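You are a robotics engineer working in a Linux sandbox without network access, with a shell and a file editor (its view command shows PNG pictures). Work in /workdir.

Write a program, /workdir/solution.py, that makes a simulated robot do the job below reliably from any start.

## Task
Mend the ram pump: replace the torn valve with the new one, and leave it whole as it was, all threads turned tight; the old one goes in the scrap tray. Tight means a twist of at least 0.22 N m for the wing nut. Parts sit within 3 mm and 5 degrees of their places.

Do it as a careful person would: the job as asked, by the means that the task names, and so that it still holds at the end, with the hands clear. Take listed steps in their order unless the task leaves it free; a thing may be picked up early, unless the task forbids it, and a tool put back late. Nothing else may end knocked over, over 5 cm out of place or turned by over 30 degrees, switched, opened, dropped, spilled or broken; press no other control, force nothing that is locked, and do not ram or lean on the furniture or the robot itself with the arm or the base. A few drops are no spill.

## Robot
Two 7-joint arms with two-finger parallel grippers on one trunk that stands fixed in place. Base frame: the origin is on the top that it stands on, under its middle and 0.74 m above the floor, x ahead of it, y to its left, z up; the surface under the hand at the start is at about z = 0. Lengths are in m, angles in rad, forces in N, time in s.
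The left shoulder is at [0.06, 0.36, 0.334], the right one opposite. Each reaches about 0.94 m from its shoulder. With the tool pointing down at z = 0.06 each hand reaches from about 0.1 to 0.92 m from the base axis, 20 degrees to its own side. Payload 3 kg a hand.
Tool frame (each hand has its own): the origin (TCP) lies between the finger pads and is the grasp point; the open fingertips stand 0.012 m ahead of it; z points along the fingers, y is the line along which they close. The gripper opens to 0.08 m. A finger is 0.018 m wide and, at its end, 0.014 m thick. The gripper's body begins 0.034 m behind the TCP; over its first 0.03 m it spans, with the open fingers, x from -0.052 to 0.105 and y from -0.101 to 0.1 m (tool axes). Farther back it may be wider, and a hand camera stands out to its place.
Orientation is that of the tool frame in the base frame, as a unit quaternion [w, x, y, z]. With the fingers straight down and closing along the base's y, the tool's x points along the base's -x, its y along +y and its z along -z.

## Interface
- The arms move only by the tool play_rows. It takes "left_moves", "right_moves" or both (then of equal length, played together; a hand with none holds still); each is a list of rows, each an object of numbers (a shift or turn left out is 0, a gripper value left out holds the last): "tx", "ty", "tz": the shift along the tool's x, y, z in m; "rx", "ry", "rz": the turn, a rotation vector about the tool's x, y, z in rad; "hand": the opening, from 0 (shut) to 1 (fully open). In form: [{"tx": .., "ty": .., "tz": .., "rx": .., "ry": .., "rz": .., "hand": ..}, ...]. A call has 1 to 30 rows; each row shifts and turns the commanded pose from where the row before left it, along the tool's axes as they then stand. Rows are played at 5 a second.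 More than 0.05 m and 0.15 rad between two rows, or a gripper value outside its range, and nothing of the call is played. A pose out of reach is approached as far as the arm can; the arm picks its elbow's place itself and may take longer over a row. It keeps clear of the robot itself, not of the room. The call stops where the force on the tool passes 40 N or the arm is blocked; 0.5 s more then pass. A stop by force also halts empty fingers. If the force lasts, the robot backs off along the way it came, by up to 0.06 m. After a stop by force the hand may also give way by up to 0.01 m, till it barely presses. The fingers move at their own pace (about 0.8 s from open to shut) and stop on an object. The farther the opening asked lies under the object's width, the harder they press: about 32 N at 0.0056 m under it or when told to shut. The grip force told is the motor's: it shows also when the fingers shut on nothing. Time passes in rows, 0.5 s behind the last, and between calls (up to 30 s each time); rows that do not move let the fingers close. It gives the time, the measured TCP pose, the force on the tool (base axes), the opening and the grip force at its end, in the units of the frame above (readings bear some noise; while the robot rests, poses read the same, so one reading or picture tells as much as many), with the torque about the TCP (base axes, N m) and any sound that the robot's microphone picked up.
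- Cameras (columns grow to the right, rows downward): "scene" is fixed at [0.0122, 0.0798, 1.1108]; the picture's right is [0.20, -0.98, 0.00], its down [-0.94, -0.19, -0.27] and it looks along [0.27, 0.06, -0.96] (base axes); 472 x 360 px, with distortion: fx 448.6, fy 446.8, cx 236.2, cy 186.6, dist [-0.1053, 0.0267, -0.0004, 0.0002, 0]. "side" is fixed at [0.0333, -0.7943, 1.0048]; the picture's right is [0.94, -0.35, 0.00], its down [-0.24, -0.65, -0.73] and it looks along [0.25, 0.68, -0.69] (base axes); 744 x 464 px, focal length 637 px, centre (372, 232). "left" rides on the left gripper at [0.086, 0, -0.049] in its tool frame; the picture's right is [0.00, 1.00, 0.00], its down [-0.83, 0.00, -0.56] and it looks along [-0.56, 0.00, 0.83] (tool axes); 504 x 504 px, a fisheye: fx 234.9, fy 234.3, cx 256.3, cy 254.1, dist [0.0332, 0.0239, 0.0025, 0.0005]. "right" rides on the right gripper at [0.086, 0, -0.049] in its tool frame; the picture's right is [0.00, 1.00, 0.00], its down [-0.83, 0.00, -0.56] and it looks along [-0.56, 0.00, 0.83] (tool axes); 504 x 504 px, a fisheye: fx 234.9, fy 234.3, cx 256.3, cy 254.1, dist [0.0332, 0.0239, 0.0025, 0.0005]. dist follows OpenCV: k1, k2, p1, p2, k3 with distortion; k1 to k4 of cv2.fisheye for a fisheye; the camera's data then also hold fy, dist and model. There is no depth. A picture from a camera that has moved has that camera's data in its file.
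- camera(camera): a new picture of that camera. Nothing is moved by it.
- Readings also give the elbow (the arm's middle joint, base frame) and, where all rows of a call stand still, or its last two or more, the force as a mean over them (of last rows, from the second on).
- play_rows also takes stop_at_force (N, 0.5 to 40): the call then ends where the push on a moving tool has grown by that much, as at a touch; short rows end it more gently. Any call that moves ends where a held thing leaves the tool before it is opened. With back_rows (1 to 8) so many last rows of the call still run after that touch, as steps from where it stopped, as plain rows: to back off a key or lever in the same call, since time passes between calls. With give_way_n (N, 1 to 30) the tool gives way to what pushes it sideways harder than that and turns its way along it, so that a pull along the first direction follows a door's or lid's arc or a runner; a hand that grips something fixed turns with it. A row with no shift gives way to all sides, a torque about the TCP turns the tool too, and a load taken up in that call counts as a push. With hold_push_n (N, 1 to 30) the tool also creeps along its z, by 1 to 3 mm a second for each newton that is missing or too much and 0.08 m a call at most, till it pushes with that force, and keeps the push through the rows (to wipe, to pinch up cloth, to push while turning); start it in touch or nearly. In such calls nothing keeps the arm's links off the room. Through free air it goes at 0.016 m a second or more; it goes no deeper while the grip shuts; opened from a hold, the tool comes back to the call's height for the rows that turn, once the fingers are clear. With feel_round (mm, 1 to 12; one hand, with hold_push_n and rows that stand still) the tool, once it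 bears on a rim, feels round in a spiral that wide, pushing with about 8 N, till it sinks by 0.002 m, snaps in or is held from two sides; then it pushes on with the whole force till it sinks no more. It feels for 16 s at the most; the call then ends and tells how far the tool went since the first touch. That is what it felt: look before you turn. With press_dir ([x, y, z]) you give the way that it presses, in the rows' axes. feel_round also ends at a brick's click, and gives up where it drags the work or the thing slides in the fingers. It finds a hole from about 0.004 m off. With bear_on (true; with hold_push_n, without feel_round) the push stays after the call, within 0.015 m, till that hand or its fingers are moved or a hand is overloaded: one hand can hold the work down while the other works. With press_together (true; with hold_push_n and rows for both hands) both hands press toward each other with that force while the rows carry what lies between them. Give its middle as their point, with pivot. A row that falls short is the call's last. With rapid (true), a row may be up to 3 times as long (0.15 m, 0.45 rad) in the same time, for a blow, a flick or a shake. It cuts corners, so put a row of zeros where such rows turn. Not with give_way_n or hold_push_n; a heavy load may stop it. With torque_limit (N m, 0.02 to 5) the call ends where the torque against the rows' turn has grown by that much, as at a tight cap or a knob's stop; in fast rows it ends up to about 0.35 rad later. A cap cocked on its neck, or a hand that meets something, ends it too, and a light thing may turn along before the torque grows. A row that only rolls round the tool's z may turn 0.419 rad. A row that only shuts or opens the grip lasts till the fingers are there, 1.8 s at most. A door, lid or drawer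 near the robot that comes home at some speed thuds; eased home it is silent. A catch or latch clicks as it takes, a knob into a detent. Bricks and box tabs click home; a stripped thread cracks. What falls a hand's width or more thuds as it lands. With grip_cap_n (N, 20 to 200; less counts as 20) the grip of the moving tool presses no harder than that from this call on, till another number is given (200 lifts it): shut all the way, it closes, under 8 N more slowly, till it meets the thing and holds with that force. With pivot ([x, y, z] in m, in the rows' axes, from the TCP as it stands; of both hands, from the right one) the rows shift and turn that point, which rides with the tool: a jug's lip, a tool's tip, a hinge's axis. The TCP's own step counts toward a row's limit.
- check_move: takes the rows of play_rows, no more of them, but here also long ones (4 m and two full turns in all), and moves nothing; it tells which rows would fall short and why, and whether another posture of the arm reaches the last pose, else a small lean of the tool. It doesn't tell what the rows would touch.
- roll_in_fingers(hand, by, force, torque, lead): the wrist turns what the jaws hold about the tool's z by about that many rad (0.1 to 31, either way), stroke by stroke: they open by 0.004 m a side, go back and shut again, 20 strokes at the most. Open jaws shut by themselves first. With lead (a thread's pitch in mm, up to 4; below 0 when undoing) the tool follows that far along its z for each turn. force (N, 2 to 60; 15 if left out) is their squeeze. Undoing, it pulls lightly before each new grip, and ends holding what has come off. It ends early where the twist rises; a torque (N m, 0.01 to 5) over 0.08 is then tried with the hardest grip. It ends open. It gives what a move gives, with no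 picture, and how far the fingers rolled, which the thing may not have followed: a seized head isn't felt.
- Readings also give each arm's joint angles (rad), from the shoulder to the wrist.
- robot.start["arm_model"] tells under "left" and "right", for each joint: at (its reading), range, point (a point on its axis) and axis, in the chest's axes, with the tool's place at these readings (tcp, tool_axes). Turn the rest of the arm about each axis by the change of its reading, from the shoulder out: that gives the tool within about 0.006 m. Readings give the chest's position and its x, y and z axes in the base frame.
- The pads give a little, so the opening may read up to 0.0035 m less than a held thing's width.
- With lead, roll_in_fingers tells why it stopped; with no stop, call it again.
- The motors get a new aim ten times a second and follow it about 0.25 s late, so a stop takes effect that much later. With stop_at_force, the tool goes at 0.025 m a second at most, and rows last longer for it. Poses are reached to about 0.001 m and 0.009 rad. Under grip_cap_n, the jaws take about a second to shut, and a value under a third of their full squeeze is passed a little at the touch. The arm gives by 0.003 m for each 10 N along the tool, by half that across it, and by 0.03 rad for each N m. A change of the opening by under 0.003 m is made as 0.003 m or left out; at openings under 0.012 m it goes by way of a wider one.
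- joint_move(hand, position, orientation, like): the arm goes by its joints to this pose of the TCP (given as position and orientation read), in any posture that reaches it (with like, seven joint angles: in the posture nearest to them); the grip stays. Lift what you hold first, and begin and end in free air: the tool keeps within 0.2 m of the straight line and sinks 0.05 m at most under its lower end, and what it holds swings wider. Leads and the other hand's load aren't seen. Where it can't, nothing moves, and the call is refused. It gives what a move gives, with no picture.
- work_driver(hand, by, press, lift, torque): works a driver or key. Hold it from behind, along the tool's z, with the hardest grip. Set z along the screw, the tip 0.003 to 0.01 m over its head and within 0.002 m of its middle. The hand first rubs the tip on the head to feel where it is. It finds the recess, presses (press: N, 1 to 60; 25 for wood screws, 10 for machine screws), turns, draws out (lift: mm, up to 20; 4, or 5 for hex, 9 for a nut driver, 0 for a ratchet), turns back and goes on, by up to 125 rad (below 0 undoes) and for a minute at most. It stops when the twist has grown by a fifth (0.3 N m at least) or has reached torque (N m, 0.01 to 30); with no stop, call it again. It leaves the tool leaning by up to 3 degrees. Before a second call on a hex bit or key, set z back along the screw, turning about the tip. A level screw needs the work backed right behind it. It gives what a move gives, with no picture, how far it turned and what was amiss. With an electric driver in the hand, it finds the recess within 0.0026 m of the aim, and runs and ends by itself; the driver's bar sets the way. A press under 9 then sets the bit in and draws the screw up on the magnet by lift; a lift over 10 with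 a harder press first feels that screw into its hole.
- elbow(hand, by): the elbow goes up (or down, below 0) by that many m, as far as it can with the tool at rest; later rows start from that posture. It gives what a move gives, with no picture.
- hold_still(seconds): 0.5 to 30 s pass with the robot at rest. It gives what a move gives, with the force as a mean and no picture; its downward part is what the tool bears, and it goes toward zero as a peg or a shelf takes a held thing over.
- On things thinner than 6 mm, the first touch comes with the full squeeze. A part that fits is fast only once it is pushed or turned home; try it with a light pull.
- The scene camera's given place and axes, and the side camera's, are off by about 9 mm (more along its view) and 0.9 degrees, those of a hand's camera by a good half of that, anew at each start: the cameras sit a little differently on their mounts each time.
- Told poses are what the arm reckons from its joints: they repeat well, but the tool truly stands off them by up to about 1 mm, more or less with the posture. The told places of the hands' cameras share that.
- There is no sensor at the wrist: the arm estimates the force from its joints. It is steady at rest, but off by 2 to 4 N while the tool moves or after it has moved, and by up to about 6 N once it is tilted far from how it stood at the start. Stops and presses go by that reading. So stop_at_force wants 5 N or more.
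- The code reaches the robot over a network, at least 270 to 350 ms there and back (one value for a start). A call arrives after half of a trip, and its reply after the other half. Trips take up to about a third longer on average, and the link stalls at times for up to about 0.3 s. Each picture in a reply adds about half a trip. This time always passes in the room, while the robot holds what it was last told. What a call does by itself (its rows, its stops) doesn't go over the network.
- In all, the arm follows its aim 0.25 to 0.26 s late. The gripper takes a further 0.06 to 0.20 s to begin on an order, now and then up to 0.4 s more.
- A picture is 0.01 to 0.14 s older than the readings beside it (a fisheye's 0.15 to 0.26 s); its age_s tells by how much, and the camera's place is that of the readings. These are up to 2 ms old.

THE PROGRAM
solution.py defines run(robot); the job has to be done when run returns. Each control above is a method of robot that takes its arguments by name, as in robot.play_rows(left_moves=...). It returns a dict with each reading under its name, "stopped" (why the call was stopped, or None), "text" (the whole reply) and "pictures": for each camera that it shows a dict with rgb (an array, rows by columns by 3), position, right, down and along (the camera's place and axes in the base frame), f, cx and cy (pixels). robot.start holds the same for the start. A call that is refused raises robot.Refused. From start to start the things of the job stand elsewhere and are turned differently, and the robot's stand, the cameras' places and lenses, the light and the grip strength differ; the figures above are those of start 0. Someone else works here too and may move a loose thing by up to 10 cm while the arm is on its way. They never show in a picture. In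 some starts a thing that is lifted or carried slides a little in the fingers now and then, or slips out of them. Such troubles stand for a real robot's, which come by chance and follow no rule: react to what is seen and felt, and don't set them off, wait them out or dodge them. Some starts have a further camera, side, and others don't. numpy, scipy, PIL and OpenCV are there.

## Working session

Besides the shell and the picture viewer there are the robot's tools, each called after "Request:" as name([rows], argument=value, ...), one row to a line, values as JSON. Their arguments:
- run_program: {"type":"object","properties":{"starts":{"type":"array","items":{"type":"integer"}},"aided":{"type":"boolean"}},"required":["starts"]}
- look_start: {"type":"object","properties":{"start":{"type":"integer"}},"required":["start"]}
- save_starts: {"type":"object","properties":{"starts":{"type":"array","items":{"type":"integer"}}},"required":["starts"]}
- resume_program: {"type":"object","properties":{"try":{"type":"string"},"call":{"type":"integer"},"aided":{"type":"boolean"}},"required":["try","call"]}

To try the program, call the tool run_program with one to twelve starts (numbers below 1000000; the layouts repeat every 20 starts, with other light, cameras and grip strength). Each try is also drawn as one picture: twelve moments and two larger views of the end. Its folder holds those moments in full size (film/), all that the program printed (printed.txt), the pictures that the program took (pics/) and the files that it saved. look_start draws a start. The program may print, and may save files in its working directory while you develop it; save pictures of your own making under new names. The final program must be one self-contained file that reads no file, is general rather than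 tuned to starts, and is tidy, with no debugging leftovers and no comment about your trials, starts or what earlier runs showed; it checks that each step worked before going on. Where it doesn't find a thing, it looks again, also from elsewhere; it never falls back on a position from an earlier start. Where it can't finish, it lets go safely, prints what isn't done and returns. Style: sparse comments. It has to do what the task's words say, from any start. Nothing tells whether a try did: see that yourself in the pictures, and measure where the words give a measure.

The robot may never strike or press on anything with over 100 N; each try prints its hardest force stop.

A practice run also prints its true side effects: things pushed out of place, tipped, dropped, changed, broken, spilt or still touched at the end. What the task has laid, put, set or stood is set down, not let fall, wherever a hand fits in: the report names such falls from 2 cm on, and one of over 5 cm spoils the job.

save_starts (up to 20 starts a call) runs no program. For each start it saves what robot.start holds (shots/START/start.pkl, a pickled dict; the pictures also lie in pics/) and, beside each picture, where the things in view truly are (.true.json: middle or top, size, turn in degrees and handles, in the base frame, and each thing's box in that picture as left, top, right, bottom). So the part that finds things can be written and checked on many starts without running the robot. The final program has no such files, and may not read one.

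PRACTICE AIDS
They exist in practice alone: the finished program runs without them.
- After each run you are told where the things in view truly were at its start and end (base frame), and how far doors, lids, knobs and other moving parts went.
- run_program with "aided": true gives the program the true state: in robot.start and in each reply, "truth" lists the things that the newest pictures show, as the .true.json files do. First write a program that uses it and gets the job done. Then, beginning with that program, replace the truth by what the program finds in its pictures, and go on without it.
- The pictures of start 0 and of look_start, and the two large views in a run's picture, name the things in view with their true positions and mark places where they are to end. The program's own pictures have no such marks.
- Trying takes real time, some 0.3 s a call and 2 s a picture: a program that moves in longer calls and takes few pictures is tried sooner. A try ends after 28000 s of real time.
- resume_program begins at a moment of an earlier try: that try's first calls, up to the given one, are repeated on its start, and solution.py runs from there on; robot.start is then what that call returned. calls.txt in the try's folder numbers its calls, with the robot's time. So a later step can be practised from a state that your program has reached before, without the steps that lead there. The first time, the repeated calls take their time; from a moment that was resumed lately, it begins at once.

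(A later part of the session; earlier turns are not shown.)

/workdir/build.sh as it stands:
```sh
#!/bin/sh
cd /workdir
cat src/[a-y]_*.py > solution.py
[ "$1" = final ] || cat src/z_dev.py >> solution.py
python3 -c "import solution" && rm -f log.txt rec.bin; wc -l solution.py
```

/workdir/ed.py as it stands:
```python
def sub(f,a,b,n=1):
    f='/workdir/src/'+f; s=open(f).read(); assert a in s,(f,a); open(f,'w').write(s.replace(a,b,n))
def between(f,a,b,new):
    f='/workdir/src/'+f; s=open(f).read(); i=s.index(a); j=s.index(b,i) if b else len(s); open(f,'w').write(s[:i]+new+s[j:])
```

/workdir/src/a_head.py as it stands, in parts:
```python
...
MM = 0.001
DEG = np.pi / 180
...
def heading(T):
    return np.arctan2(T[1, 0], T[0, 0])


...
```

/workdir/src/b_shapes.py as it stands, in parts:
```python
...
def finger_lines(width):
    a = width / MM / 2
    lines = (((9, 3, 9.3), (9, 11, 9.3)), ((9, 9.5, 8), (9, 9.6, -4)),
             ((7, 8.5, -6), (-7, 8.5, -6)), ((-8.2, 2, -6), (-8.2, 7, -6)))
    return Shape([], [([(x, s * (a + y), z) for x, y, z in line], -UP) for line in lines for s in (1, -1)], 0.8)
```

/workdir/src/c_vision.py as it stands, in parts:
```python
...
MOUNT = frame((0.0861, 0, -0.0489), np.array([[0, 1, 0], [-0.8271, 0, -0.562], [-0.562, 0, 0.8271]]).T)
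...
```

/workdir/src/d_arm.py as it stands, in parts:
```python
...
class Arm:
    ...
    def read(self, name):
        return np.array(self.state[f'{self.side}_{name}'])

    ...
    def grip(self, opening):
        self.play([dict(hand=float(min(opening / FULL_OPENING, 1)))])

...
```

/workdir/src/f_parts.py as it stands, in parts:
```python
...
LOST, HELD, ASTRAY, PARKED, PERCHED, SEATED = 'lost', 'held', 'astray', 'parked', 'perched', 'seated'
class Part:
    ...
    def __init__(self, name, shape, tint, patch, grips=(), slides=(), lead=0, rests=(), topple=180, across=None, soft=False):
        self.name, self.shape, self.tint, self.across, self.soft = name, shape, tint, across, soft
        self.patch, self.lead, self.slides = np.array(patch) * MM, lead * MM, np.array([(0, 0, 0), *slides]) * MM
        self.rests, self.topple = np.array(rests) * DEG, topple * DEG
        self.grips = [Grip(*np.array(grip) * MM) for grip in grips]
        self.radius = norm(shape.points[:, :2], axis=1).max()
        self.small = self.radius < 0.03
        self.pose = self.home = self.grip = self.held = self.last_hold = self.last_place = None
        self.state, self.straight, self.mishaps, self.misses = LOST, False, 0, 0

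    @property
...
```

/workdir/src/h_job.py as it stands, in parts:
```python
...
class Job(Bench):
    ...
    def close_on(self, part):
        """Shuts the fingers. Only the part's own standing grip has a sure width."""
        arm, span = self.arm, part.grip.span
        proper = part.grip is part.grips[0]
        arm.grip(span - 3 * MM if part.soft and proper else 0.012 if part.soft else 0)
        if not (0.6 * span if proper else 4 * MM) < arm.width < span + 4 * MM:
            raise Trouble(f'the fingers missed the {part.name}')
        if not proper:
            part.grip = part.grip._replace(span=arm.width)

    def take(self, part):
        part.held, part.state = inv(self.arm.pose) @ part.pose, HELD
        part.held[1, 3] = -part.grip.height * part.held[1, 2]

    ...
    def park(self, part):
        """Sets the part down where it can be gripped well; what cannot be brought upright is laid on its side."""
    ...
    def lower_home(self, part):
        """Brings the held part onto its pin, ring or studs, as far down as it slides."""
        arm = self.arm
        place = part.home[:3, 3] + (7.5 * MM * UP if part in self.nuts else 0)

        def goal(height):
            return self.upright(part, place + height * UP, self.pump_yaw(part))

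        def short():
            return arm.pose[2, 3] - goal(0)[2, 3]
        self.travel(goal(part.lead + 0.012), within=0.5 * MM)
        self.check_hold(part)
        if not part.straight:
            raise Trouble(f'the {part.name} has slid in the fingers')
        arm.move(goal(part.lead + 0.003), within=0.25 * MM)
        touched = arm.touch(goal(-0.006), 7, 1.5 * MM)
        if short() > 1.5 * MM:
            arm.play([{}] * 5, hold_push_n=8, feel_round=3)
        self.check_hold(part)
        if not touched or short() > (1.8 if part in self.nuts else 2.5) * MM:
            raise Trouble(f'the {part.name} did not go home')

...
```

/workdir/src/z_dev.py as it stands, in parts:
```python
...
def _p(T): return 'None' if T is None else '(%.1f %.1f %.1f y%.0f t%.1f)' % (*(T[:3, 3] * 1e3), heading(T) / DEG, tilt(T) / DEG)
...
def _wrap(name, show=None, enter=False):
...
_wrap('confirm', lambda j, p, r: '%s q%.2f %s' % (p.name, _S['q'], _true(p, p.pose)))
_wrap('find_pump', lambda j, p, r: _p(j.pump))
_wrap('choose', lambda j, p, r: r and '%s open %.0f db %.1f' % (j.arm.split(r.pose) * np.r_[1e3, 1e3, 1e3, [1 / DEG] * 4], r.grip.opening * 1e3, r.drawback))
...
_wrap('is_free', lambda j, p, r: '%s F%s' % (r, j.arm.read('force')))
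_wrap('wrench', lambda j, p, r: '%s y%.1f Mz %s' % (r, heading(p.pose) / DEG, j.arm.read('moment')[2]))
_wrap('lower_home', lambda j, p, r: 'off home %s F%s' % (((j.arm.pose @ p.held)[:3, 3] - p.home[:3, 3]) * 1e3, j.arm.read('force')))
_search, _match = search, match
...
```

```bash
cd /workdir && for s in 120 125 126; do echo == $s; sed -n '/pick_up new valve/,/pick_up air dome/p' runs/026_start$s/log.txt | grep -v " J " | cut -c1-190 | head -32; done
```

```text
== 120
 448  684  > pick_up new valve
 448  684   choose None
 449  684   choose [262.8 117.7  21.2 -10.6 -10.6   0.  135. ] open 36 db 2.0
 455  695   confirm new valve q0.82 TRUE-est [0.2 0.2 0.3] tilt 0/0
 458  698   confirm new valve q0.82 TRUE-est [0.  0.  0.3] tilt 0/0
 459  703   . {'stop_at_force': 8} z20.5 F [-0.1, 0.7, 0.4] Mz 0.1 w 0.0361 
 464  708   close_on w13.4 g7 F[-1.5 -0.3 -0.4]
 467  712   check_hold held(-6.2 0.0 20.5 lean 15.1 -0.2) q0.65 alt 0.66 held(-5.7 0.3 19.5 lean 18.1 -0.2) CROOKED w13.2 TRUE-est [ 0.4 -0.7  0.6] tilt 0/0
 467  712  > fit new valve
 467  712   > park new valve
 468  712    choose [225.   15.   19.3   0.   -0.    0.   60. ] open 36 db 0.0
 469  712    choose [224.5  14.6  21.2 -10.8  10.5   0.   45. ] open 36 db 0.2
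 475  723    check_hold held(-6.1 -0.0 20.5 lean 15.1 -0.2) q0.67 alt 0.68 held(-5.8 -0.1 20.0 lean 16.6 -0.1) CROOKED w13.2 TRUE-est [-0.9 -0.6  0.3] tilt 0/0
 476  726    . {'stop_at_force': 6} z24.8 F [-1.2, 0.7, -0.5] Mz 0.03 w 0.0132 
 477  729    . {'stop_at_force': 6} z20.8 F [-1.4, 0.7, -0.5] Mz 0.35 w 0.0132 stopped in row 8 TOUCH
 481  733    confirm new valve q0.80 TRUE-est [0.4 0.  0.3] tilt 0/0
 481  733   park (224.6 14.0 -0.2 y-89 t0.0)
 481  733  > pick_up new valve
 482  733   choose [224.6  14.   19.3   0.   -0.    0.   45. ] open 36 db 0.1
 488  740   confirm new valve q0.82 TRUE-est [0.  0.2 0.3] tilt 0/0
 491  742   confirm new valve q0.79 TRUE-est [-0.1 -0.2  0.3] tilt 0/0
 492  747   . {'stop_at_force': 8} z18.8 F [-0.9, 1.1, 0.9] Mz -0.12 w 0.0363 
 497  753   close_on w13.4 g6 F[-1.5  0.6 -0.3]
 500  756   check_hold held(-0.6 -0.0 19.5 lean -0.1 0.1) q0.68 alt 0.69 held(-1.3 -0.2 19.4 lean 1.7 0.1) ok w13.2 TRUE-est [-1.  -0.8  0.2] tilt 0/0
 500  756  > fit new valve
 509  768   check_hold held(-0.6 -0.0 19.5 lean 0.0 0.1) q0.70 alt 0.70 held(-0.7 -0.1 19.2 lean 1.8 0.0) ok w13.2 TRUE-est [-0.5 -0.5 -0.1] tilt 0/0
 514  778   . {'stop_at_force': 7} z89.7 F [-1.1, 0.4, 0.9] Mz 0.05 w 0.0152 stopped in row 22 TOUCH
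 516  779   check_hold held(-1.0 -0.1 19.4 lean 0.1 0.1) q0.59 alt 0.61 held(-1.8 -0.1 19.0 lean 3.6 0.1) ok w15.2 TRUE-est [-0.3  0.2  1. ] tilt 2/0
 516  779   lower_home off home [0.5 0.2 0.3] F[-0.8  1.2  0. ]
 520  784   confirm new valve q0.71 TRUE-est [-0.3  0.4  0.3] tilt 0/0
 520  784  > pick_up air dome
== 125
 453  669  > pick_up new valve
 454  669   choose [215.2 -78.6  19.7   0.   -0.    0.   30. ] open 36 db 0.0
 460  681   confirm new valve q0.82 TRUE-est [-0.3 -0.4 -0.1] tilt 0/0
 463  684   !! MOVED new valve [215. -79.  11.] [171. -26.  11.]
 463  684   !! TROUBLE in confirm : the new valve is not where it should be | q0.37 tool (214.8 -78.7 65.0 y-150 t179.7) w 0.036 [ 63   8  36 294 -23  12  70]
 463  684  > recover 
 465  687  > hunt new valve
 483  709   locate False q0.16 at (236.5 -84.0 17.7 y-0 t119.4) TRUE-est [-56.   58.   -1.3] tilt 0/119
 512  758   locate True q0.87 at (171.1 -25.1 0.6 y0 t0.4) TRUE-est [-0.1 -0.8 -0.5] tilt 0/0
 512  758  hunt (171.1 -25.1 0.2 y0 t0.0) astray TRUE-est [-0.1 -0.9 -0.1] tilt 0/0
 512  758  choose None
 514  765  !! UNWIND [ 42 -56  12 228   6 141  51] None
 514  765  > pick_up new valve
 514  765   choose None
 515  765   choose [171.1 -25.1  21.6   0.   15.   -0.    0. ] open 36 db 2.0
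 521  774   confirm new valve q0.88 TRUE-est [-0.3 -0.7 -0.1] tilt 0/0
 524  778   confirm new valve q0.88 TRUE-est [-0.3 -0.7 -0.1] tilt 0/0
 525  782   . {'stop_at_force': 8} z22.2 F [1.1, -0.4, 2.0] Mz -0.02 w 0.036 
 530  788   close_on w13.6 g9 F[-0.8  0.9 -1.2]
 533  792   check_hold held(-7.1 -0.1 20.1 lean 14.8 -0.0) q0.75 alt 0.76 held(-6.4 -0.1 18.8 lean 17.2 -0.0) CROOKED w13.0 TRUE-est [-0.2  0.1  0.3] tilt 0/0
 533  792  > fit new valve
 533  792   > park new valve
 533  792    choose None
 533  792    choose None
 533  792    choose None
 533  792    choose None
 534  792    choose [ 390.  -420.    19.7    0.    -0.     0.    30. ] open 36 db 0.0
 535  792    choose [ 389.1 -421.5   21.4  -12.8    7.4    0.    60. ] open 36 db 0.9
 541  803    check_hold held(-7.0 -0.1 20.1 lean 14.8 -0.0) q0.69 alt 0.69 held(-7.3 -0.1 19.7 lean 16.3 0.0) CROOKED w13.0 TRUE-est [-0.1 -0.7 -0.4] tilt 0/0
 542  806    . {'stop_at_force': 6} z25.4 F [1.4, -1.6, -1.2] Mz -0.11 w 0.013 
 543  808    . {'stop_at_force': 6} z21.4 F [-0.6, 0.3, 0.1] Mz 0.04 w 0.0133 stopped in row 7 TOUCH
 547  812    confirm new valve q0.84 TRUE-est [ 0.2 -0.  -0.1] tilt 0/0
== 126
 458  706  > pick_up new valve
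 498  706   choose None
 539  706   choose [ 284.2 -195.4   21.3  -14.5    3.9    0.    75. ] open 36 db 2.0
 546  755   confirm new valve q0.84 TRUE-est [0.8 0.3 0.3] tilt 0/0
 549  758   confirm new valve q0.86 TRUE-est [0.8 0.1 0.3] tilt 0/0
 550  763   . {'stop_at_force': 8} z21.3 F [-0.8, -0.6, 0.8] Mz 0.33 w 0.0361 
 555  769   close_on w12.2 g29 F[ 0.  -1.  -0.2]
 556  770   . {} z22.6 F [-0.5, -1.1, -1.0] Mz 0.28 w 0.0101 stopped in row 1 (right hand): the held thing left the tool
 556  770   !! TROUBLE in pick_up : a move was stopped: stopped in row 1 (right hand): the held thing left the tool; the commanded pose is now the measured one | q0.86 tool (284.2 -194.5 22.
 556  770  > recover 
 557  772   . {'stop_at_force': 15} z52.6 F [-0.3, 0.4, -2.5] Mz 0.05 w 0.0101 
 559  773   check_hold held(-5.9 0.0 20.9 lean 15.0 -0.3) q0.67 alt 0.69 held(-4.0 0.3 18.5 lean 17.7 -0.3) CROOKED w10.1 TRUE-est [ 0.7 -0.1  0.4] tilt 1/0
 559  773  > fit new valve
 559  773   > park new valve
 560  773    choose [ 390.  -375.    19.3    0.    -0.     0.    15. ] open 36 db 0.0
 561  773    choose [ 389.7 -375.1   21.6   -7.5   13.     0.    30. ] open 36 db 0.5
 567  782    check_hold held(-3.5 0.1 18.3 lean 17.1 -0.3) q0.69 alt 0.73 held(-3.4 -0.4 18.6 lean 17.1 -0.2) CROOKED w10.1 TRUE-est [ 1.4  0.4 -2.4] tilt 0/2
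 568  786    . {'stop_at_force': 6} z23.0 F [-0.7, -0.1, 0.0] Mz 0.14 w 0.0101 
 569  788    . {'stop_at_force': 6} z21.4 F [-0.5, 0.5, 0.0] Mz 0.13 w 0.0101 stopped in row 5 TOUCH
 573  792    confirm new valve q0.82 TRUE-est [ 0.2 -0.1  0.3] tilt 0/0
 573  792   park (389.8 -375.9 -0.2 y-45 t0.0)
 573  792  > pick_up new valve
 574  792   choose [ 389.8 -375.9   19.3    0.    -0.     0.    30. ] open 36 db 0.1
 580  799   confirm new valve q0.83 TRUE-est [-0.2 -0.3  0.3] tilt 0/0
 583  802   confirm new valve q0.83 TRUE-est [-0.3 -0.3  0.3] tilt 0/0
 584  807   . {'stop_at_force': 8} z20.3 F [-0.7, 0.2, 0.3] Mz 0.15 w 0.0361 
 589  813   . {} z19.6 F [-0.2, -0.2, -0.7] Mz 0.15 w 0.0107 stopped in row 1 (right hand): the held thing left the tool
 589  813   close_on w10.7 g23 F[-0.2 -0.2 -0.7]
 592  816   check_hold held(0.5 0.0 19.4 lean 0.0 -0.1) q0.65 alt 0.65 held(0.8 0.1 19.2 lean 0.3 -0.1) ok w10.7 TRUE-est [-0.4 -0.5 -0. ] tilt 1/0
 592  816  > fit new valve
 601  833   check_hold held(0.3 0.0 19.4 lean 0.0 -0.1) q0.70 alt 0.69 held(0.9 0.1 18.6 lean 1.2 -0.1) ok w10.7 TRUE-est [-0.4 -0.7  0.1] tilt 1/0
 606  840   . {'stop_at_force': 7} z112.8 F [-0.2, 0.9, 1.8] Mz 0.11 w 0.0107 stopped in row 6 TOUCH
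```

```bash
cd /workdir && for s in 125 126; do echo == $s; sed -n '/pick_up new valve/,/pick_up air dome/p' runs/026_start$s/log.txt | grep -v " J \|choose\|confirm" | cut -c1-230 | tail -n +14 | tail -22; done; grep -h "close_on w1[0-4]" runs/02*/log.txt | awk '{print $4,$5}' | sort | uniq -c | sort -rn | head -30 | tr '\n' ';'
```

```text
== 125
 533  792   > park new valve
 541  803    check_hold held(-7.0 -0.1 20.1 lean 14.8 -0.0) q0.69 alt 0.69 held(-7.3 -0.1 19.7 lean 16.3 0.0) CROOKED w13.0 TRUE-est [-0.1 -0.7 -0.4] tilt 0/0
 542  806    . {'stop_at_force': 6} z25.4 F [1.4, -1.6, -1.2] Mz -0.11 w 0.013 
 543  808    . {'stop_at_force': 6} z21.4 F [-0.6, 0.3, 0.1] Mz 0.04 w 0.0133 stopped in row 7 TOUCH
 547  812   park (389.8 -420.0 0.2 y60 t0.0)
 547  812  > pick_up new valve
 558  826   . {'stop_at_force': 8} z20.6 F [-1.5, 1.5, 1.2] Mz 0.03 w 0.036 
 561  830   close_on w12.4 g11 F[-2.6  0.  -0.8]
 562  830   . {} z21.4 F [-1.6, -0.1, -1.0] Mz -0.04 w 0.0102 stopped in row 1 (right hand): the held thing left the tool
 562  830   !! TROUBLE in pick_up : a move was stopped: stopped in row 1 (right hand): the held thing left the tool; the commanded pose is now the measured one | q0.83 tool (389.8 -420.0 21.4 y-120 t179.9) w 0.0102 [ -14   28    0
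 562  830  > recover 
 563  833   . {'stop_at_force': 15} z51.2 F [-0.2, -0.7, -2.5] Mz -0.09 w 0.0102 
 565  834   check_hold held(-0.3 -0.0 20.3 lean -0.0 0.1) q0.70 alt 0.71 held(0.4 -0.4 19.5 lean 1.0 0.2) ok w10.2 TRUE-est [ 0.4 -1.4  0.3] tilt 0/0
 565  834  > fit new valve
 574  848   check_hold held(-0.4 0.1 20.2 lean -0.0 0.1) q0.70 alt 0.70 held(0.5 -0.0 19.5 lean -0.3 0.1) ok w10.2 TRUE-est [ 0.1 -1.   0.6] tilt 0/0
 579  855   . {'stop_at_force': 7} z113.6 F [-0.5, -0.3, -1.1] Mz -0.06 w 0.0139 stopped in row 5 TOUCH
 580  865   . {'hold_push_n': 8, 'feel_round': 3} z90.5 F [1.4, 0.4, 1.6] Mz 0.03 w 0.0152 the right tool went since the first touch: [0.0, -0.0005, 0.0] | stopped in row 5 (right hand): it sank and bears again, or is held from tw
 582  866   check_hold held(-0.6 0.1 20.2 lean 0.0 0.1) q0.65 alt 0.65 held(-0.5 0.2 20.1 lean 1.2 0.1) ok w15.2 TRUE-est [-1.  -0.9 -0.1] tilt 0/1
 582  866   lower_home off home [0.3 0.7 0. ] F[1.7 0.3 1. ]
 586  870  > pick_up air dome
== 126
 573  792   park (389.8 -375.9 -0.2 y-45 t0.0)
 573  792  > pick_up new valve
 584  807   . {'stop_at_force': 8} z20.3 F [-0.7, 0.2, 0.3] Mz 0.15 w 0.0361 
 589  813   . {} z19.6 F [-0.2, -0.2, -0.7] Mz 0.15 w 0.0107 stopped in row 1 (right hand): the held thing left the tool
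 589  813   close_on w10.7 g23 F[-0.2 -0.2 -0.7]
 592  816   check_hold held(0.5 0.0 19.4 lean 0.0 -0.1) q0.65 alt 0.65 held(0.8 0.1 19.2 lean 0.3 -0.1) ok w10.7 TRUE-est [-0.4 -0.5 -0. ] tilt 1/0
 592  816  > fit new valve
 601  833   check_hold held(0.3 0.0 19.4 lean 0.0 -0.1) q0.70 alt 0.69 held(0.9 0.1 18.6 lean 1.2 -0.1) ok w10.7 TRUE-est [-0.4 -0.7  0.1] tilt 1/0
 606  840   . {'stop_at_force': 7} z112.8 F [-0.2, 0.9, 1.8] Mz 0.11 w 0.0107 stopped in row 6 TOUCH
 607  844   . {'hold_push_n': 8, 'feel_round': 3} z89.5 F [0.0, -0.5, 1.3] Mz 0.26 w 0.0156 the right tool went since the first touch: [-0.0001, -0.0007, -0.0231] | stopped in row 5 (right hand): it sank and bears again, or is hel
 609  845   check_hold held(0.4 0.1 19.4 lean 0.1 -0.1) q0.69 alt 0.70 held(0.9 0.1 18.2 lean 2.4 -0.1) ok w15.6 TRUE-est [-0.2 -0.9  0.3] tilt 0/0
 609  845   lower_home off home [ 0.4  0.4 -0.1] F[-0.1 -0.3  0.8]
 613  850  > pick_up air dome
     13 w13.5 g5;     11 w13.5 g6;      8 w12.9 g6;      7 w13.7 g5;      7 w13.3 g6;      7 w13.1 g6;      5 w13.5 g4;      5 w13.1 g7;      4 w13.5 g8;      4 w13.3 g5;      4 w12.9 g7;      3 w13.7 g6;      3 w13.5 g7;      3 w13.3 g7;      2 w14.4 g32;      2 w14.1 g38;      2 w13.1 g5;      2 w10.6 g28;      1 w14.7 g38;      1 w14.5 g38;      1 w14.4 g41;      1 w14.4 g40;      1 w14.4 g38;      1 w14.4 g27;      1 w14.3 g44;      1 w14.3 g40;      1 w14.3 g38;      1 w14.3 g26;      1 w14.2 g35;      1 w14.0 g30;
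```

```bash
cd /workdir && python3 - <<'EOF'
from ed import *
sub('h_job.py',"arm.grip(span - 3 * MM if","arm.grip(span - 2.6 * MM if")
sub('h_job.py','''        if not part.straight:
            return self.park(part)
        self.lower_home(part)
''','''        part.fittings += 1
        if not part.straight or part.fittings > 2:
            return self.park(part)
        self.lower_home(part)
''')
sub('h_job.py',"        part.held, part.state = inv(self.arm.pose) @ part.pose, HELD\n","        part.held, part.state, part.fittings = inv(self.arm.pose) @ part.pose, HELD, 0\n")
sub('f_parts.py',"        self.state, self.straight, self.mishaps, self.misses = LOST, False, 0, 0\n","        self.state, self.straight = LOST, False\n        self.mishaps = self.misses = self.fittings = 0\n")
sub('z_dev.py',"_wrap('wrench', lambda j, p, r: '%s y%.1f Mz %s' % (r, heading(p.pose) / DEG, j.arm.read('moment')[2]))","_wrap('wrench', lambda j, p, r: '%s y%.1f h%.2f' % (r, heading(p.pose) / DEG, (p.pose - p.home)[2, 3] * 1e3))")
sub('z_dev.py',"_wrap('find_pump', lambda j, p, r: _p(j.pump))","_wrap('find_pump', lambda j, p, r: '%s mount %s fingers %.2f' % (_p(j.pump), (j.arm.mount - MOUNT)[:3, 3] * 1e3, np.mean([_match([v], finger_lines(v.width), v.tool, None)[0] for v in r])))")
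EOF
echo '{"troubles":12,"last":85}' > cfg.json; ./build.sh
```

```text
1610 solution.py
```

Request:
run_program(starts=[129,130,131,140,141,142,143,144,145,146,147,148], aided=true)

```text
start 129: the program ran to its end; ended at 1590 s after 1088 calls; force stops 0; side effects: none; picture: runs/035_start129/film.png
truly, at the start (base frame, m): new valve middle [0.401, -0.044, 0.011], turned -125.0 degrees; air dome middle [0.27, 0.07, 0.132], turned -90.0 degrees; yoke bar middle [0.27, 0.07, 0.187], turned -90.0 degrees; wing nut middle [0.27, 0.125, 0.202], turned -90.0 degrees; wing nut middle [0.27, 0.015, 0.202], turned -90.0 degrees; ram scrap top [0.2, -0.259, 0.004], turned -121.0 degrees; leaflet middle [0.454, 0.436, 0.133], turned -93.0 degrees
truly, at the end (base frame, m): new valve middle [0.27, 0.07, 0.081], turned -111.0 degrees; air dome middle [0.27, 0.071, 0.132], turned -92.0 degrees; yoke bar middle [0.27, 0.07, 0.187], turned -90.0 degrees; wing nut middle [0.27, 0.125, 0.202], turned -122.0 degrees; wing nut middle [0.27, 0.015, 0.202], turned 77.0 degrees; torn valve middle [0.214, -0.239, 0.015], turned -96.0 degrees; ram scrap top [0.2, -0.259, 0.004], turned -121.0 degrees; tin oiler middle [0.4, -0.13, 0.088], turned -86.0 degrees; scrap tray middle [0.2, -0.259, 0.014], turned -121.0 degrees; leaflet middle [0.454, 0.436, 0.133], turned -93.0 degrees

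start 130: the program ran to its end; ended at 1583 s after 1082 calls; force stops 0; side effects: none; picture: runs/035_start130/film.png
truly, at the start (base frame, m): new valve middle [0.107, 0.118, 0.011], turned -169.0 degrees; air dome middle [0.27, 0.12, 0.132], turned -90.0 degrees; yoke bar middle [0.27, 0.12, 0.187], turned -90.0 degrees; wing nut middle [0.27, 0.175, 0.202], turned -90.0 degrees; wing nut middle [0.27, 0.065, 0.202], turned -90.0 degrees; ram scrap top [0.262, -0.15, 0.004], turned -61.0 degrees; leaflet middle [0.472, 0.393, 0.133], turned -78.0 degrees; tin oiler middle [0.4, -0.08, 0.088], turned -86.0 degrees
truly, at the end (base frame, m): new valve middle [0.27, 0.119, 0.081], turned 110.0 degrees; air dome middle [0.271, 0.12, 0.132], turned -91.0 degrees; yoke bar middle [0.27, 0.121, 0.187], turned -90.0 degrees; wing nut middle [0.27, 0.175, 0.202], turned -106.0 degrees; wing nut middle [0.27, 0.065, 0.202], turned -117.0 degrees; torn valve middle [0.263, -0.149, 0.015], turned -98.0 degrees; ram scrap top [0.262, -0.15, 0.004], turned -61.0 degrees; tin oiler middle [0.4, -0.08, 0.088], turned -86.0 degrees; scrap tray middle [0.262, -0.15, 0.014], turned -61.0 degrees; leaflet middle [0.472, 0.393, 0.133], turned -78.0 degrees

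start 131: the program ran to its end; ended at 2854 s after 2002 calls; force stops 3, the hardest at 40 N; side effects: none; picture: runs/035_start131/film.png
truly, at the start (base frame, m): new valve middle [0.474, 0.162, 0.011], turned 88.0 degrees; air dome middle [0.37, 0.17, 0.132], turned -90.0 degrees; yoke bar middle [0.37, 0.17, 0.187], turned -90.0 degrees; wing nut middle [0.37, 0.225, 0.202], turned -90.0 degrees; wing nut middle [0.37, 0.115, 0.202], turned -90.0 degrees; ram scrap top [0.118, 0.106, 0.004], turned 74.0 degrees; leaflet middle [0.597, 0.481, 0.133], turned -96.0 degrees; tin oiler middle [0.5, -0.03, 0.088], turned -86.0 degrees
truly, at the end (base frame, m): new valve middle [0.37, 0.17, 0.081], turned -60.0 degrees; air dome middle [0.37, 0.17, 0.132], turned -91.0 degrees; yoke bar middle [0.37, 0.17, 0.187], turned -90.0 degrees; wing nut middle [0.37, 0.225, 0.202], turned 73.0 degrees; wing nut middle [0.37, 0.115, 0.202], turned -130.0 degrees; torn valve middle [0.125, 0.098, 0.016], turned -16.0 degrees; ram scrap top [0.118, 0.106, 0.004], turned 74.0 degrees; tin oiler middle [0.5, -0.03, 0.088], turned -86.0 degrees; scrap tray middle [0.118, 0.106, 0.014], turned 74.0 degrees; leaflet middle [0.597, 0.481, 0.133], turned -96.0 degrees

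start 140: the program ran to its end; ended at 1629 s after 1135 calls; force stops 0; side effects: none; picture: runs/035_start140/film.png
truly, at the start (base frame, m): new valve middle [0.263, 0.118, 0.011], turned -72.0 degrees; air dome middle [0.37, 0.12, 0.132], turned -90.0 degrees; yoke bar middle [0.37, 0.12, 0.187], turned -90.0 degrees; wing nut middle [0.37, 0.175, 0.202], turned -90.0 degrees; wing nut middle [0.37, 0.065, 0.202], turned -90.0 degrees; ram scrap top [0.316, -0.123, 0.004], turned -68.0 degrees; leaflet middle [0.551, 0.419, 0.133], turned -79.0 degrees; tin oiler middle [0.5, -0.08, 0.088], turned -86.0 degrees
truly, at the end (base frame, m): new valve middle [0.37, 0.119, 0.081], turned 10.0 degrees; air dome middle [0.37, 0.121, 0.132], turned -89.0 degrees; yoke bar middle [0.371, 0.121, 0.187], turned -90.0 degrees; wing nut middle [0.37, 0.175, 0.202], turned -114.0 degrees; wing nut middle [0.37, 0.065, 0.202], turned -126.0 degrees; torn valve middle [0.317, -0.122, 0.015], turned -70.0 degrees; ram scrap top [0.316, -0.123, 0.004], turned -68.0 degrees; tin oiler middle [0.5, -0.08, 0.088], turned -86.0 degrees; scrap tray middle [0.316, -0.123, 0.014], turned -68.0 degrees; leaflet middle [0.551, 0.419, 0.133], turned -79.0 degrees

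start 141: the program ran to its end; ended at 2152 s after 1495 calls; force stops 0; side effects: none; picture: runs/035_start141/film.png
truly, at the start (base frame, m): new valve middle [0.264, -0.103, 0.011], turned 59.0 degrees; air dome middle [0.37, 0.07, 0.132], turned -90.0 degrees; yoke bar middle [0.37, 0.07, 0.187], turned -90.0 degrees; wing nut middle [0.37, 0.125, 0.202], turned -90.0 degrees; wing nut middle [0.37, 0.015, 0.202], turned -90.0 degrees; ram scrap top [0.405, -0.276, 0.004], turned -103.0 degrees; leaflet middle [0.611, 0.37, 0.133], turned -105.0 degrees; tin oiler middle [0.5, -0.13, 0.088], turned -86.0 degrees
truly, at the end (base frame, m): new valve middle [0.369, 0.07, 0.081], turned 40.0 degrees; air dome middle [0.37, 0.07, 0.132], turned -90.0 degrees; yoke bar middle [0.37, 0.071, 0.187], turned -90.0 degrees; wing nut middle [0.37, 0.125, 0.202], turned -115.0 degrees; wing nut middle [0.37, 0.015, 0.202], turned -131.0 degrees; torn valve middle [0.404, -0.277, 0.015], turned -114.0 degrees; ram scrap top [0.405, -0.276, 0.004], turned -103.0 degrees; tin oiler middle [0.5, -0.13, 0.088], turned -86.0 degrees; leaflet middle [0.611, 0.37, 0.133], turned -105.0 degrees; scrap tray middle [0.405, -0.276, 0.014], turned -103.0 degrees

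start 142: the program ran to its end; ended at 1498 s after 1058 calls; force stops 1, the hardest at 40 N; side effects: none; picture: runs/035_start142/film.png
truly, at the start (base frame, m): new valve middle [0.217, -0.065, 0.011], turned 17.0 degrees; air dome middle [0.37, 0.07, 0.132], turned -90.0 degrees; yoke bar middle [0.37, 0.07, 0.187], turned -90.0 degrees; wing nut middle [0.37, 0.125, 0.202], turned -90.0 degrees; wing nut middle [0.37, 0.015, 0.202], turned -90.0 degrees; ram scrap top [0.359, -0.14, 0.004], turned 174.0 degrees; leaflet middle [0.653, 0.26, 0.133], turned -100.0 degrees
truly, at the end (base frame, m): new valve middle [0.37, 0.07, 0.081], turned -80.0 degrees; air dome middle [0.37, 0.07, 0.132], turned -91.0 degrees; yoke bar middle [0.37, 0.071, 0.187], turned -90.0 degrees; wing nut middle [0.37, 0.125, 0.202], turned -119.0 degrees; wing nut middle [0.37, 0.015, 0.202], turned -123.0 degrees; torn valve middle [0.36, -0.139, 0.015], turned -99.0 degrees; ram scrap top [0.359, -0.14, 0.004], turned 174.0 degrees; scrap tray middle [0.359, -0.14, 0.014], turned 174.0 degrees; tin oiler middle [0.5, -0.13, 0.088], turned -86.0 degrees; leaflet middle [0.653, 0.26, 0.133], turned -100.0 degrees

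start 143: the program ran to its end; ended at 765 s after 616 calls; force stops 0; side effects: none; picture: runs/035_start143/film.png
truly, at the start (base frame, m): new valve middle [0.142, 0.106, 0.011], turned 94.0 degrees; air dome middle [0.32, 0.17, 0.132], turned -90.0 degrees; yoke bar middle [0.32, 0.17, 0.187], turned -90.0 degrees; wing nut middle [0.32, 0.225, 0.202], turned -90.0 degrees; wing nut middle [0.32, 0.115, 0.202], turned -90.0 degrees; ram scrap top [0.26, -0.091, 0.004], turned -62.0 degrees; leaflet middle [0.505, 0.364, 0.133], turned -86.0 degrees; tin oiler middle [0.45, -0.03, 0.088], turned -86.0 degrees
truly, at the end (base frame, m): new valve middle [0.103, 0.184, 0.011], turned 90.0 degrees; air dome middle [0.405, -0.211, 0.062], turned -70.0 degrees; yoke bar middle [0.645, -0.33, 0.005], turned -165.0 degrees; wing nut middle [0.179, 0.03, 0.011], turned -134.0 degrees; wing nut middle [0.585, -0.225, 0.011], turned 149.0 degrees; torn valve middle [0.259, -0.091, 0.015], turned -68.0 degrees; ram scrap top [0.26, -0.091, 0.004], turned -62.0 degrees; scrap tray middle [0.26, -0.091, 0.014], turned -62.0 degrees; leaflet middle [0.505, 0.364, 0.133], turned -86.0 degrees; tin oiler middle [0.45, -0.03, 0.088], turned -86.0 degrees

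start 144: the program ran to its end; ended at 1456 s after 991 calls; force stops 0; side effects: none; picture: runs/035_start144/film.png
truly, at the start (base frame, m): new valve middle [0.206, 0.055, 0.011], turned -102.0 degrees; air dome middle [0.32, 0.07, 0.132], turned -90.0 degrees; yoke bar middle [0.32, 0.07, 0.187], turned -90.0 degrees; wing nut middle [0.32, 0.125, 0.202], turned -90.0 degrees; wing nut middle [0.32, 0.015, 0.202], turned -90.0 degrees; ram scrap top [0.116, -0.146, 0.004], turned -34.0 degrees; tin oiler middle [0.45, -0.13, 0.088], turned -86.0 degrees; leaflet middle [0.607, 0.356, 0.133], turned -96.0 degrees
truly, at the end (base frame, m): new valve middle [0.32, 0.07, 0.081], turned -33.0 degrees; air dome middle [0.32, 0.071, 0.132], turned -91.0 degrees; yoke bar middle [0.32, 0.071, 0.187], turned -90.0 degrees; wing nut middle [0.32, 0.125, 0.202], turned -110.0 degrees; wing nut middle [0.32, 0.015, 0.202], turned 45.0 degrees; torn valve middle [0.113, -0.151, 0.015], turned -99.0 degrees; ram scrap top [0.116, -0.146, 0.004], turned -34.0 degrees; tin oiler middle [0.45, -0.13, 0.088], turned -86.0 degrees; scrap tray middle [0.116, -0.146, 0.014], turned -34.0 degrees; leaflet middle [0.607, 0.356, 0.133], turned -96.0 degrees

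start 145: the program ran to its end; ended at 1323 s after 962 calls; force stops 13, the hardest at 40 N; side effects: ram valve is still touched; picture: runs/035_start145/film.png
truly, at the start (base frame, m): new valve middle [0.215, -0.079, 0.011], turned -25.0 degrees; air dome middle [0.32, 0.02, 0.132], turned -90.0 degrees; yoke bar middle [0.32, 0.02, 0.187], turned -90.0 degrees; wing nut middle [0.32, 0.075, 0.202], turned -90.0 degrees; wing nut middle [0.32, -0.035, 0.202], turned -90.0 degrees; ram scrap top [0.249, -0.242, 0.004], turned -114.0 degrees; tin oiler middle [0.45, -0.18, 0.088], turned -86.0 degrees; leaflet middle [0.623, 0.213, 0.133], turned -88.0 degrees
truly, at the end (base frame, m): new valve middle [0.32, 0.017, 0.105], turned 40.0 degrees; air dome middle [0.18, 0.106, 0.062], turned -25.0 degrees; yoke bar middle [0.556, -0.405, 0.005], turned -135.0 degrees; wing nut middle [0.346, 0.346, 0.011], turned -155.0 degrees; wing nut middle [0.391, -0.345, 0.011], turned 132.0 degrees; torn valve middle [0.246, -0.242, 0.015], turned -144.0 degrees; ram scrap top [0.249, -0.242, 0.004], turned -114.0 degrees; tin oiler middle [0.45, -0.18, 0.088], turned -86.0 degrees; scrap tray middle [0.249, -0.242, 0.014], turned -114.0 degrees; leaflet middle [0.623, 0.213, 0.133], turned -88.0 degrees

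start 146: the program ran to its end; ended at 1965 s after 1319 calls; force stops 0; side effects: none; picture: runs/035_start146/film.png
truly, at the start (base frame, m): new valve middle [0.285, -0.195, 0.011], turned -20.0 degrees; air dome middle [0.37, 0.12, 0.132], turned -90.0 degrees; yoke bar middle [0.37, 0.12, 0.187], turned -90.0 degrees; wing nut middle [0.37, 0.175, 0.202], turned -90.0 degrees; wing nut middle [0.37, 0.065, 0.202], turned -90.0 degrees; ram scrap top [0.431, -0.223, 0.004], turned -118.0 degrees; leaflet middle [0.641, 0.446, 0.133], turned -100.0 degrees
truly, at the end (base frame, m): new valve middle [0.37, 0.119, 0.081], turned -151.0 degrees; air dome middle [0.371, 0.12, 0.132], turned -89.0 degrees; yoke bar middle [0.37, 0.121, 0.187], turned -90.0 degrees; wing nut middle [0.37, 0.175, 0.202], turned -104.0 degrees; wing nut middle [0.37, 0.065, 0.202], turned -127.0 degrees; torn valve middle [0.43, -0.225, 0.015], turned -39.0 degrees; ram scrap top [0.43, -0.225, 0.004], turned -118.0 degrees; tin oiler middle [0.5, -0.08, 0.088], turned -86.0 degrees; scrap tray middle [0.43, -0.225, 0.014], turned -118.0 degrees

start 147: the program ran to its end; ended at 1457 s after 1003 calls; force stops 0; side effects: none; picture: runs/035_start147/film.png
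truly, at the start (base frame, m): new valve middle [0.2, -0.044, 0.011], turned 165.0 degrees; air dome middle [0.27, 0.22, 0.132], turned -90.0 degrees; yoke bar middle [0.27, 0.22, 0.187], turned -90.0 degrees; wing nut middle [0.27, 0.275, 0.202], turned -90.0 degrees; wing nut middle [0.27, 0.165, 0.202], turned -90.0 degrees; ram scrap top [0.354, -0.147, 0.004], turned -68.0 degrees; leaflet middle [0.49, 0.451, 0.133], turned -104.0 degrees; tin oiler middle [0.4, 0.02, 0.088], turned -86.0 degrees
truly, at the end (base frame, m): new valve middle [0.271, 0.22, 0.081], turned 117.0 degrees; air dome middle [0.271, 0.22, 0.132], turned -91.0 degrees; yoke bar middle [0.27, 0.22, 0.187], turned -90.0 degrees; wing nut middle [0.27, 0.275, 0.202], turned 62.0 degrees; wing nut middle [0.27, 0.165, 0.202], turned -89.0 degrees; torn valve middle [0.354, -0.149, 0.015], turned -84.0 degrees; ram scrap top [0.354, -0.147, 0.004], turned -68.0 degrees; tin oiler middle [0.4, 0.02, 0.088], turned -86.0 degrees; leaflet middle [0.49, 0.451, 0.133], turned -104.0 degrees

start 148: the program ran to its end; ended at 1562 s after 1081 calls; force stops 0; side effects: none; picture: runs/035_start148/film.png
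truly, at the start (base frame, m): new valve middle [0.241, 0.016, 0.011], turned -52.0 degrees; air dome middle [0.37, 0.12, 0.132], turned -90.0 degrees; yoke bar middle [0.37, 0.12, 0.187], turned -90.0 degrees; wing nut middle [0.37, 0.175, 0.202], turned -90.0 degrees; wing nut middle [0.37, 0.065, 0.202], turned -90.0 degrees; ram scrap top [0.127, -0.091, 0.004], turned -11.0 degrees; leaflet middle [0.62, 0.287, 0.133], turned -99.0 degrees
truly, at the end (base frame, m): new valve middle [0.37, 0.121, 0.081], turned -47.0 degrees; air dome middle [0.371, 0.12, 0.132], turned -152.0 degrees; yoke bar middle [0.37, 0.12, 0.187], turned -90.0 degrees; wing nut middle [0.37, 0.175, 0.202], turned -98.0 degrees; wing nut middle [0.37, 0.065, 0.202], turned -136.0 degrees; torn valve middle [0.128, -0.095, 0.015], turned -16.0 degrees; ram scrap top [0.127, -0.091, 0.004], turned -11.0 degrees; tin oiler middle [0.5, -0.08, 0.088], turned -86.0 degrees; leaflet middle [0.62, 0.287, 0.133], turned -99.0 degrees; scrap tray middle [0.127, -0.091, 0.014], turned -11.0 degrees
```

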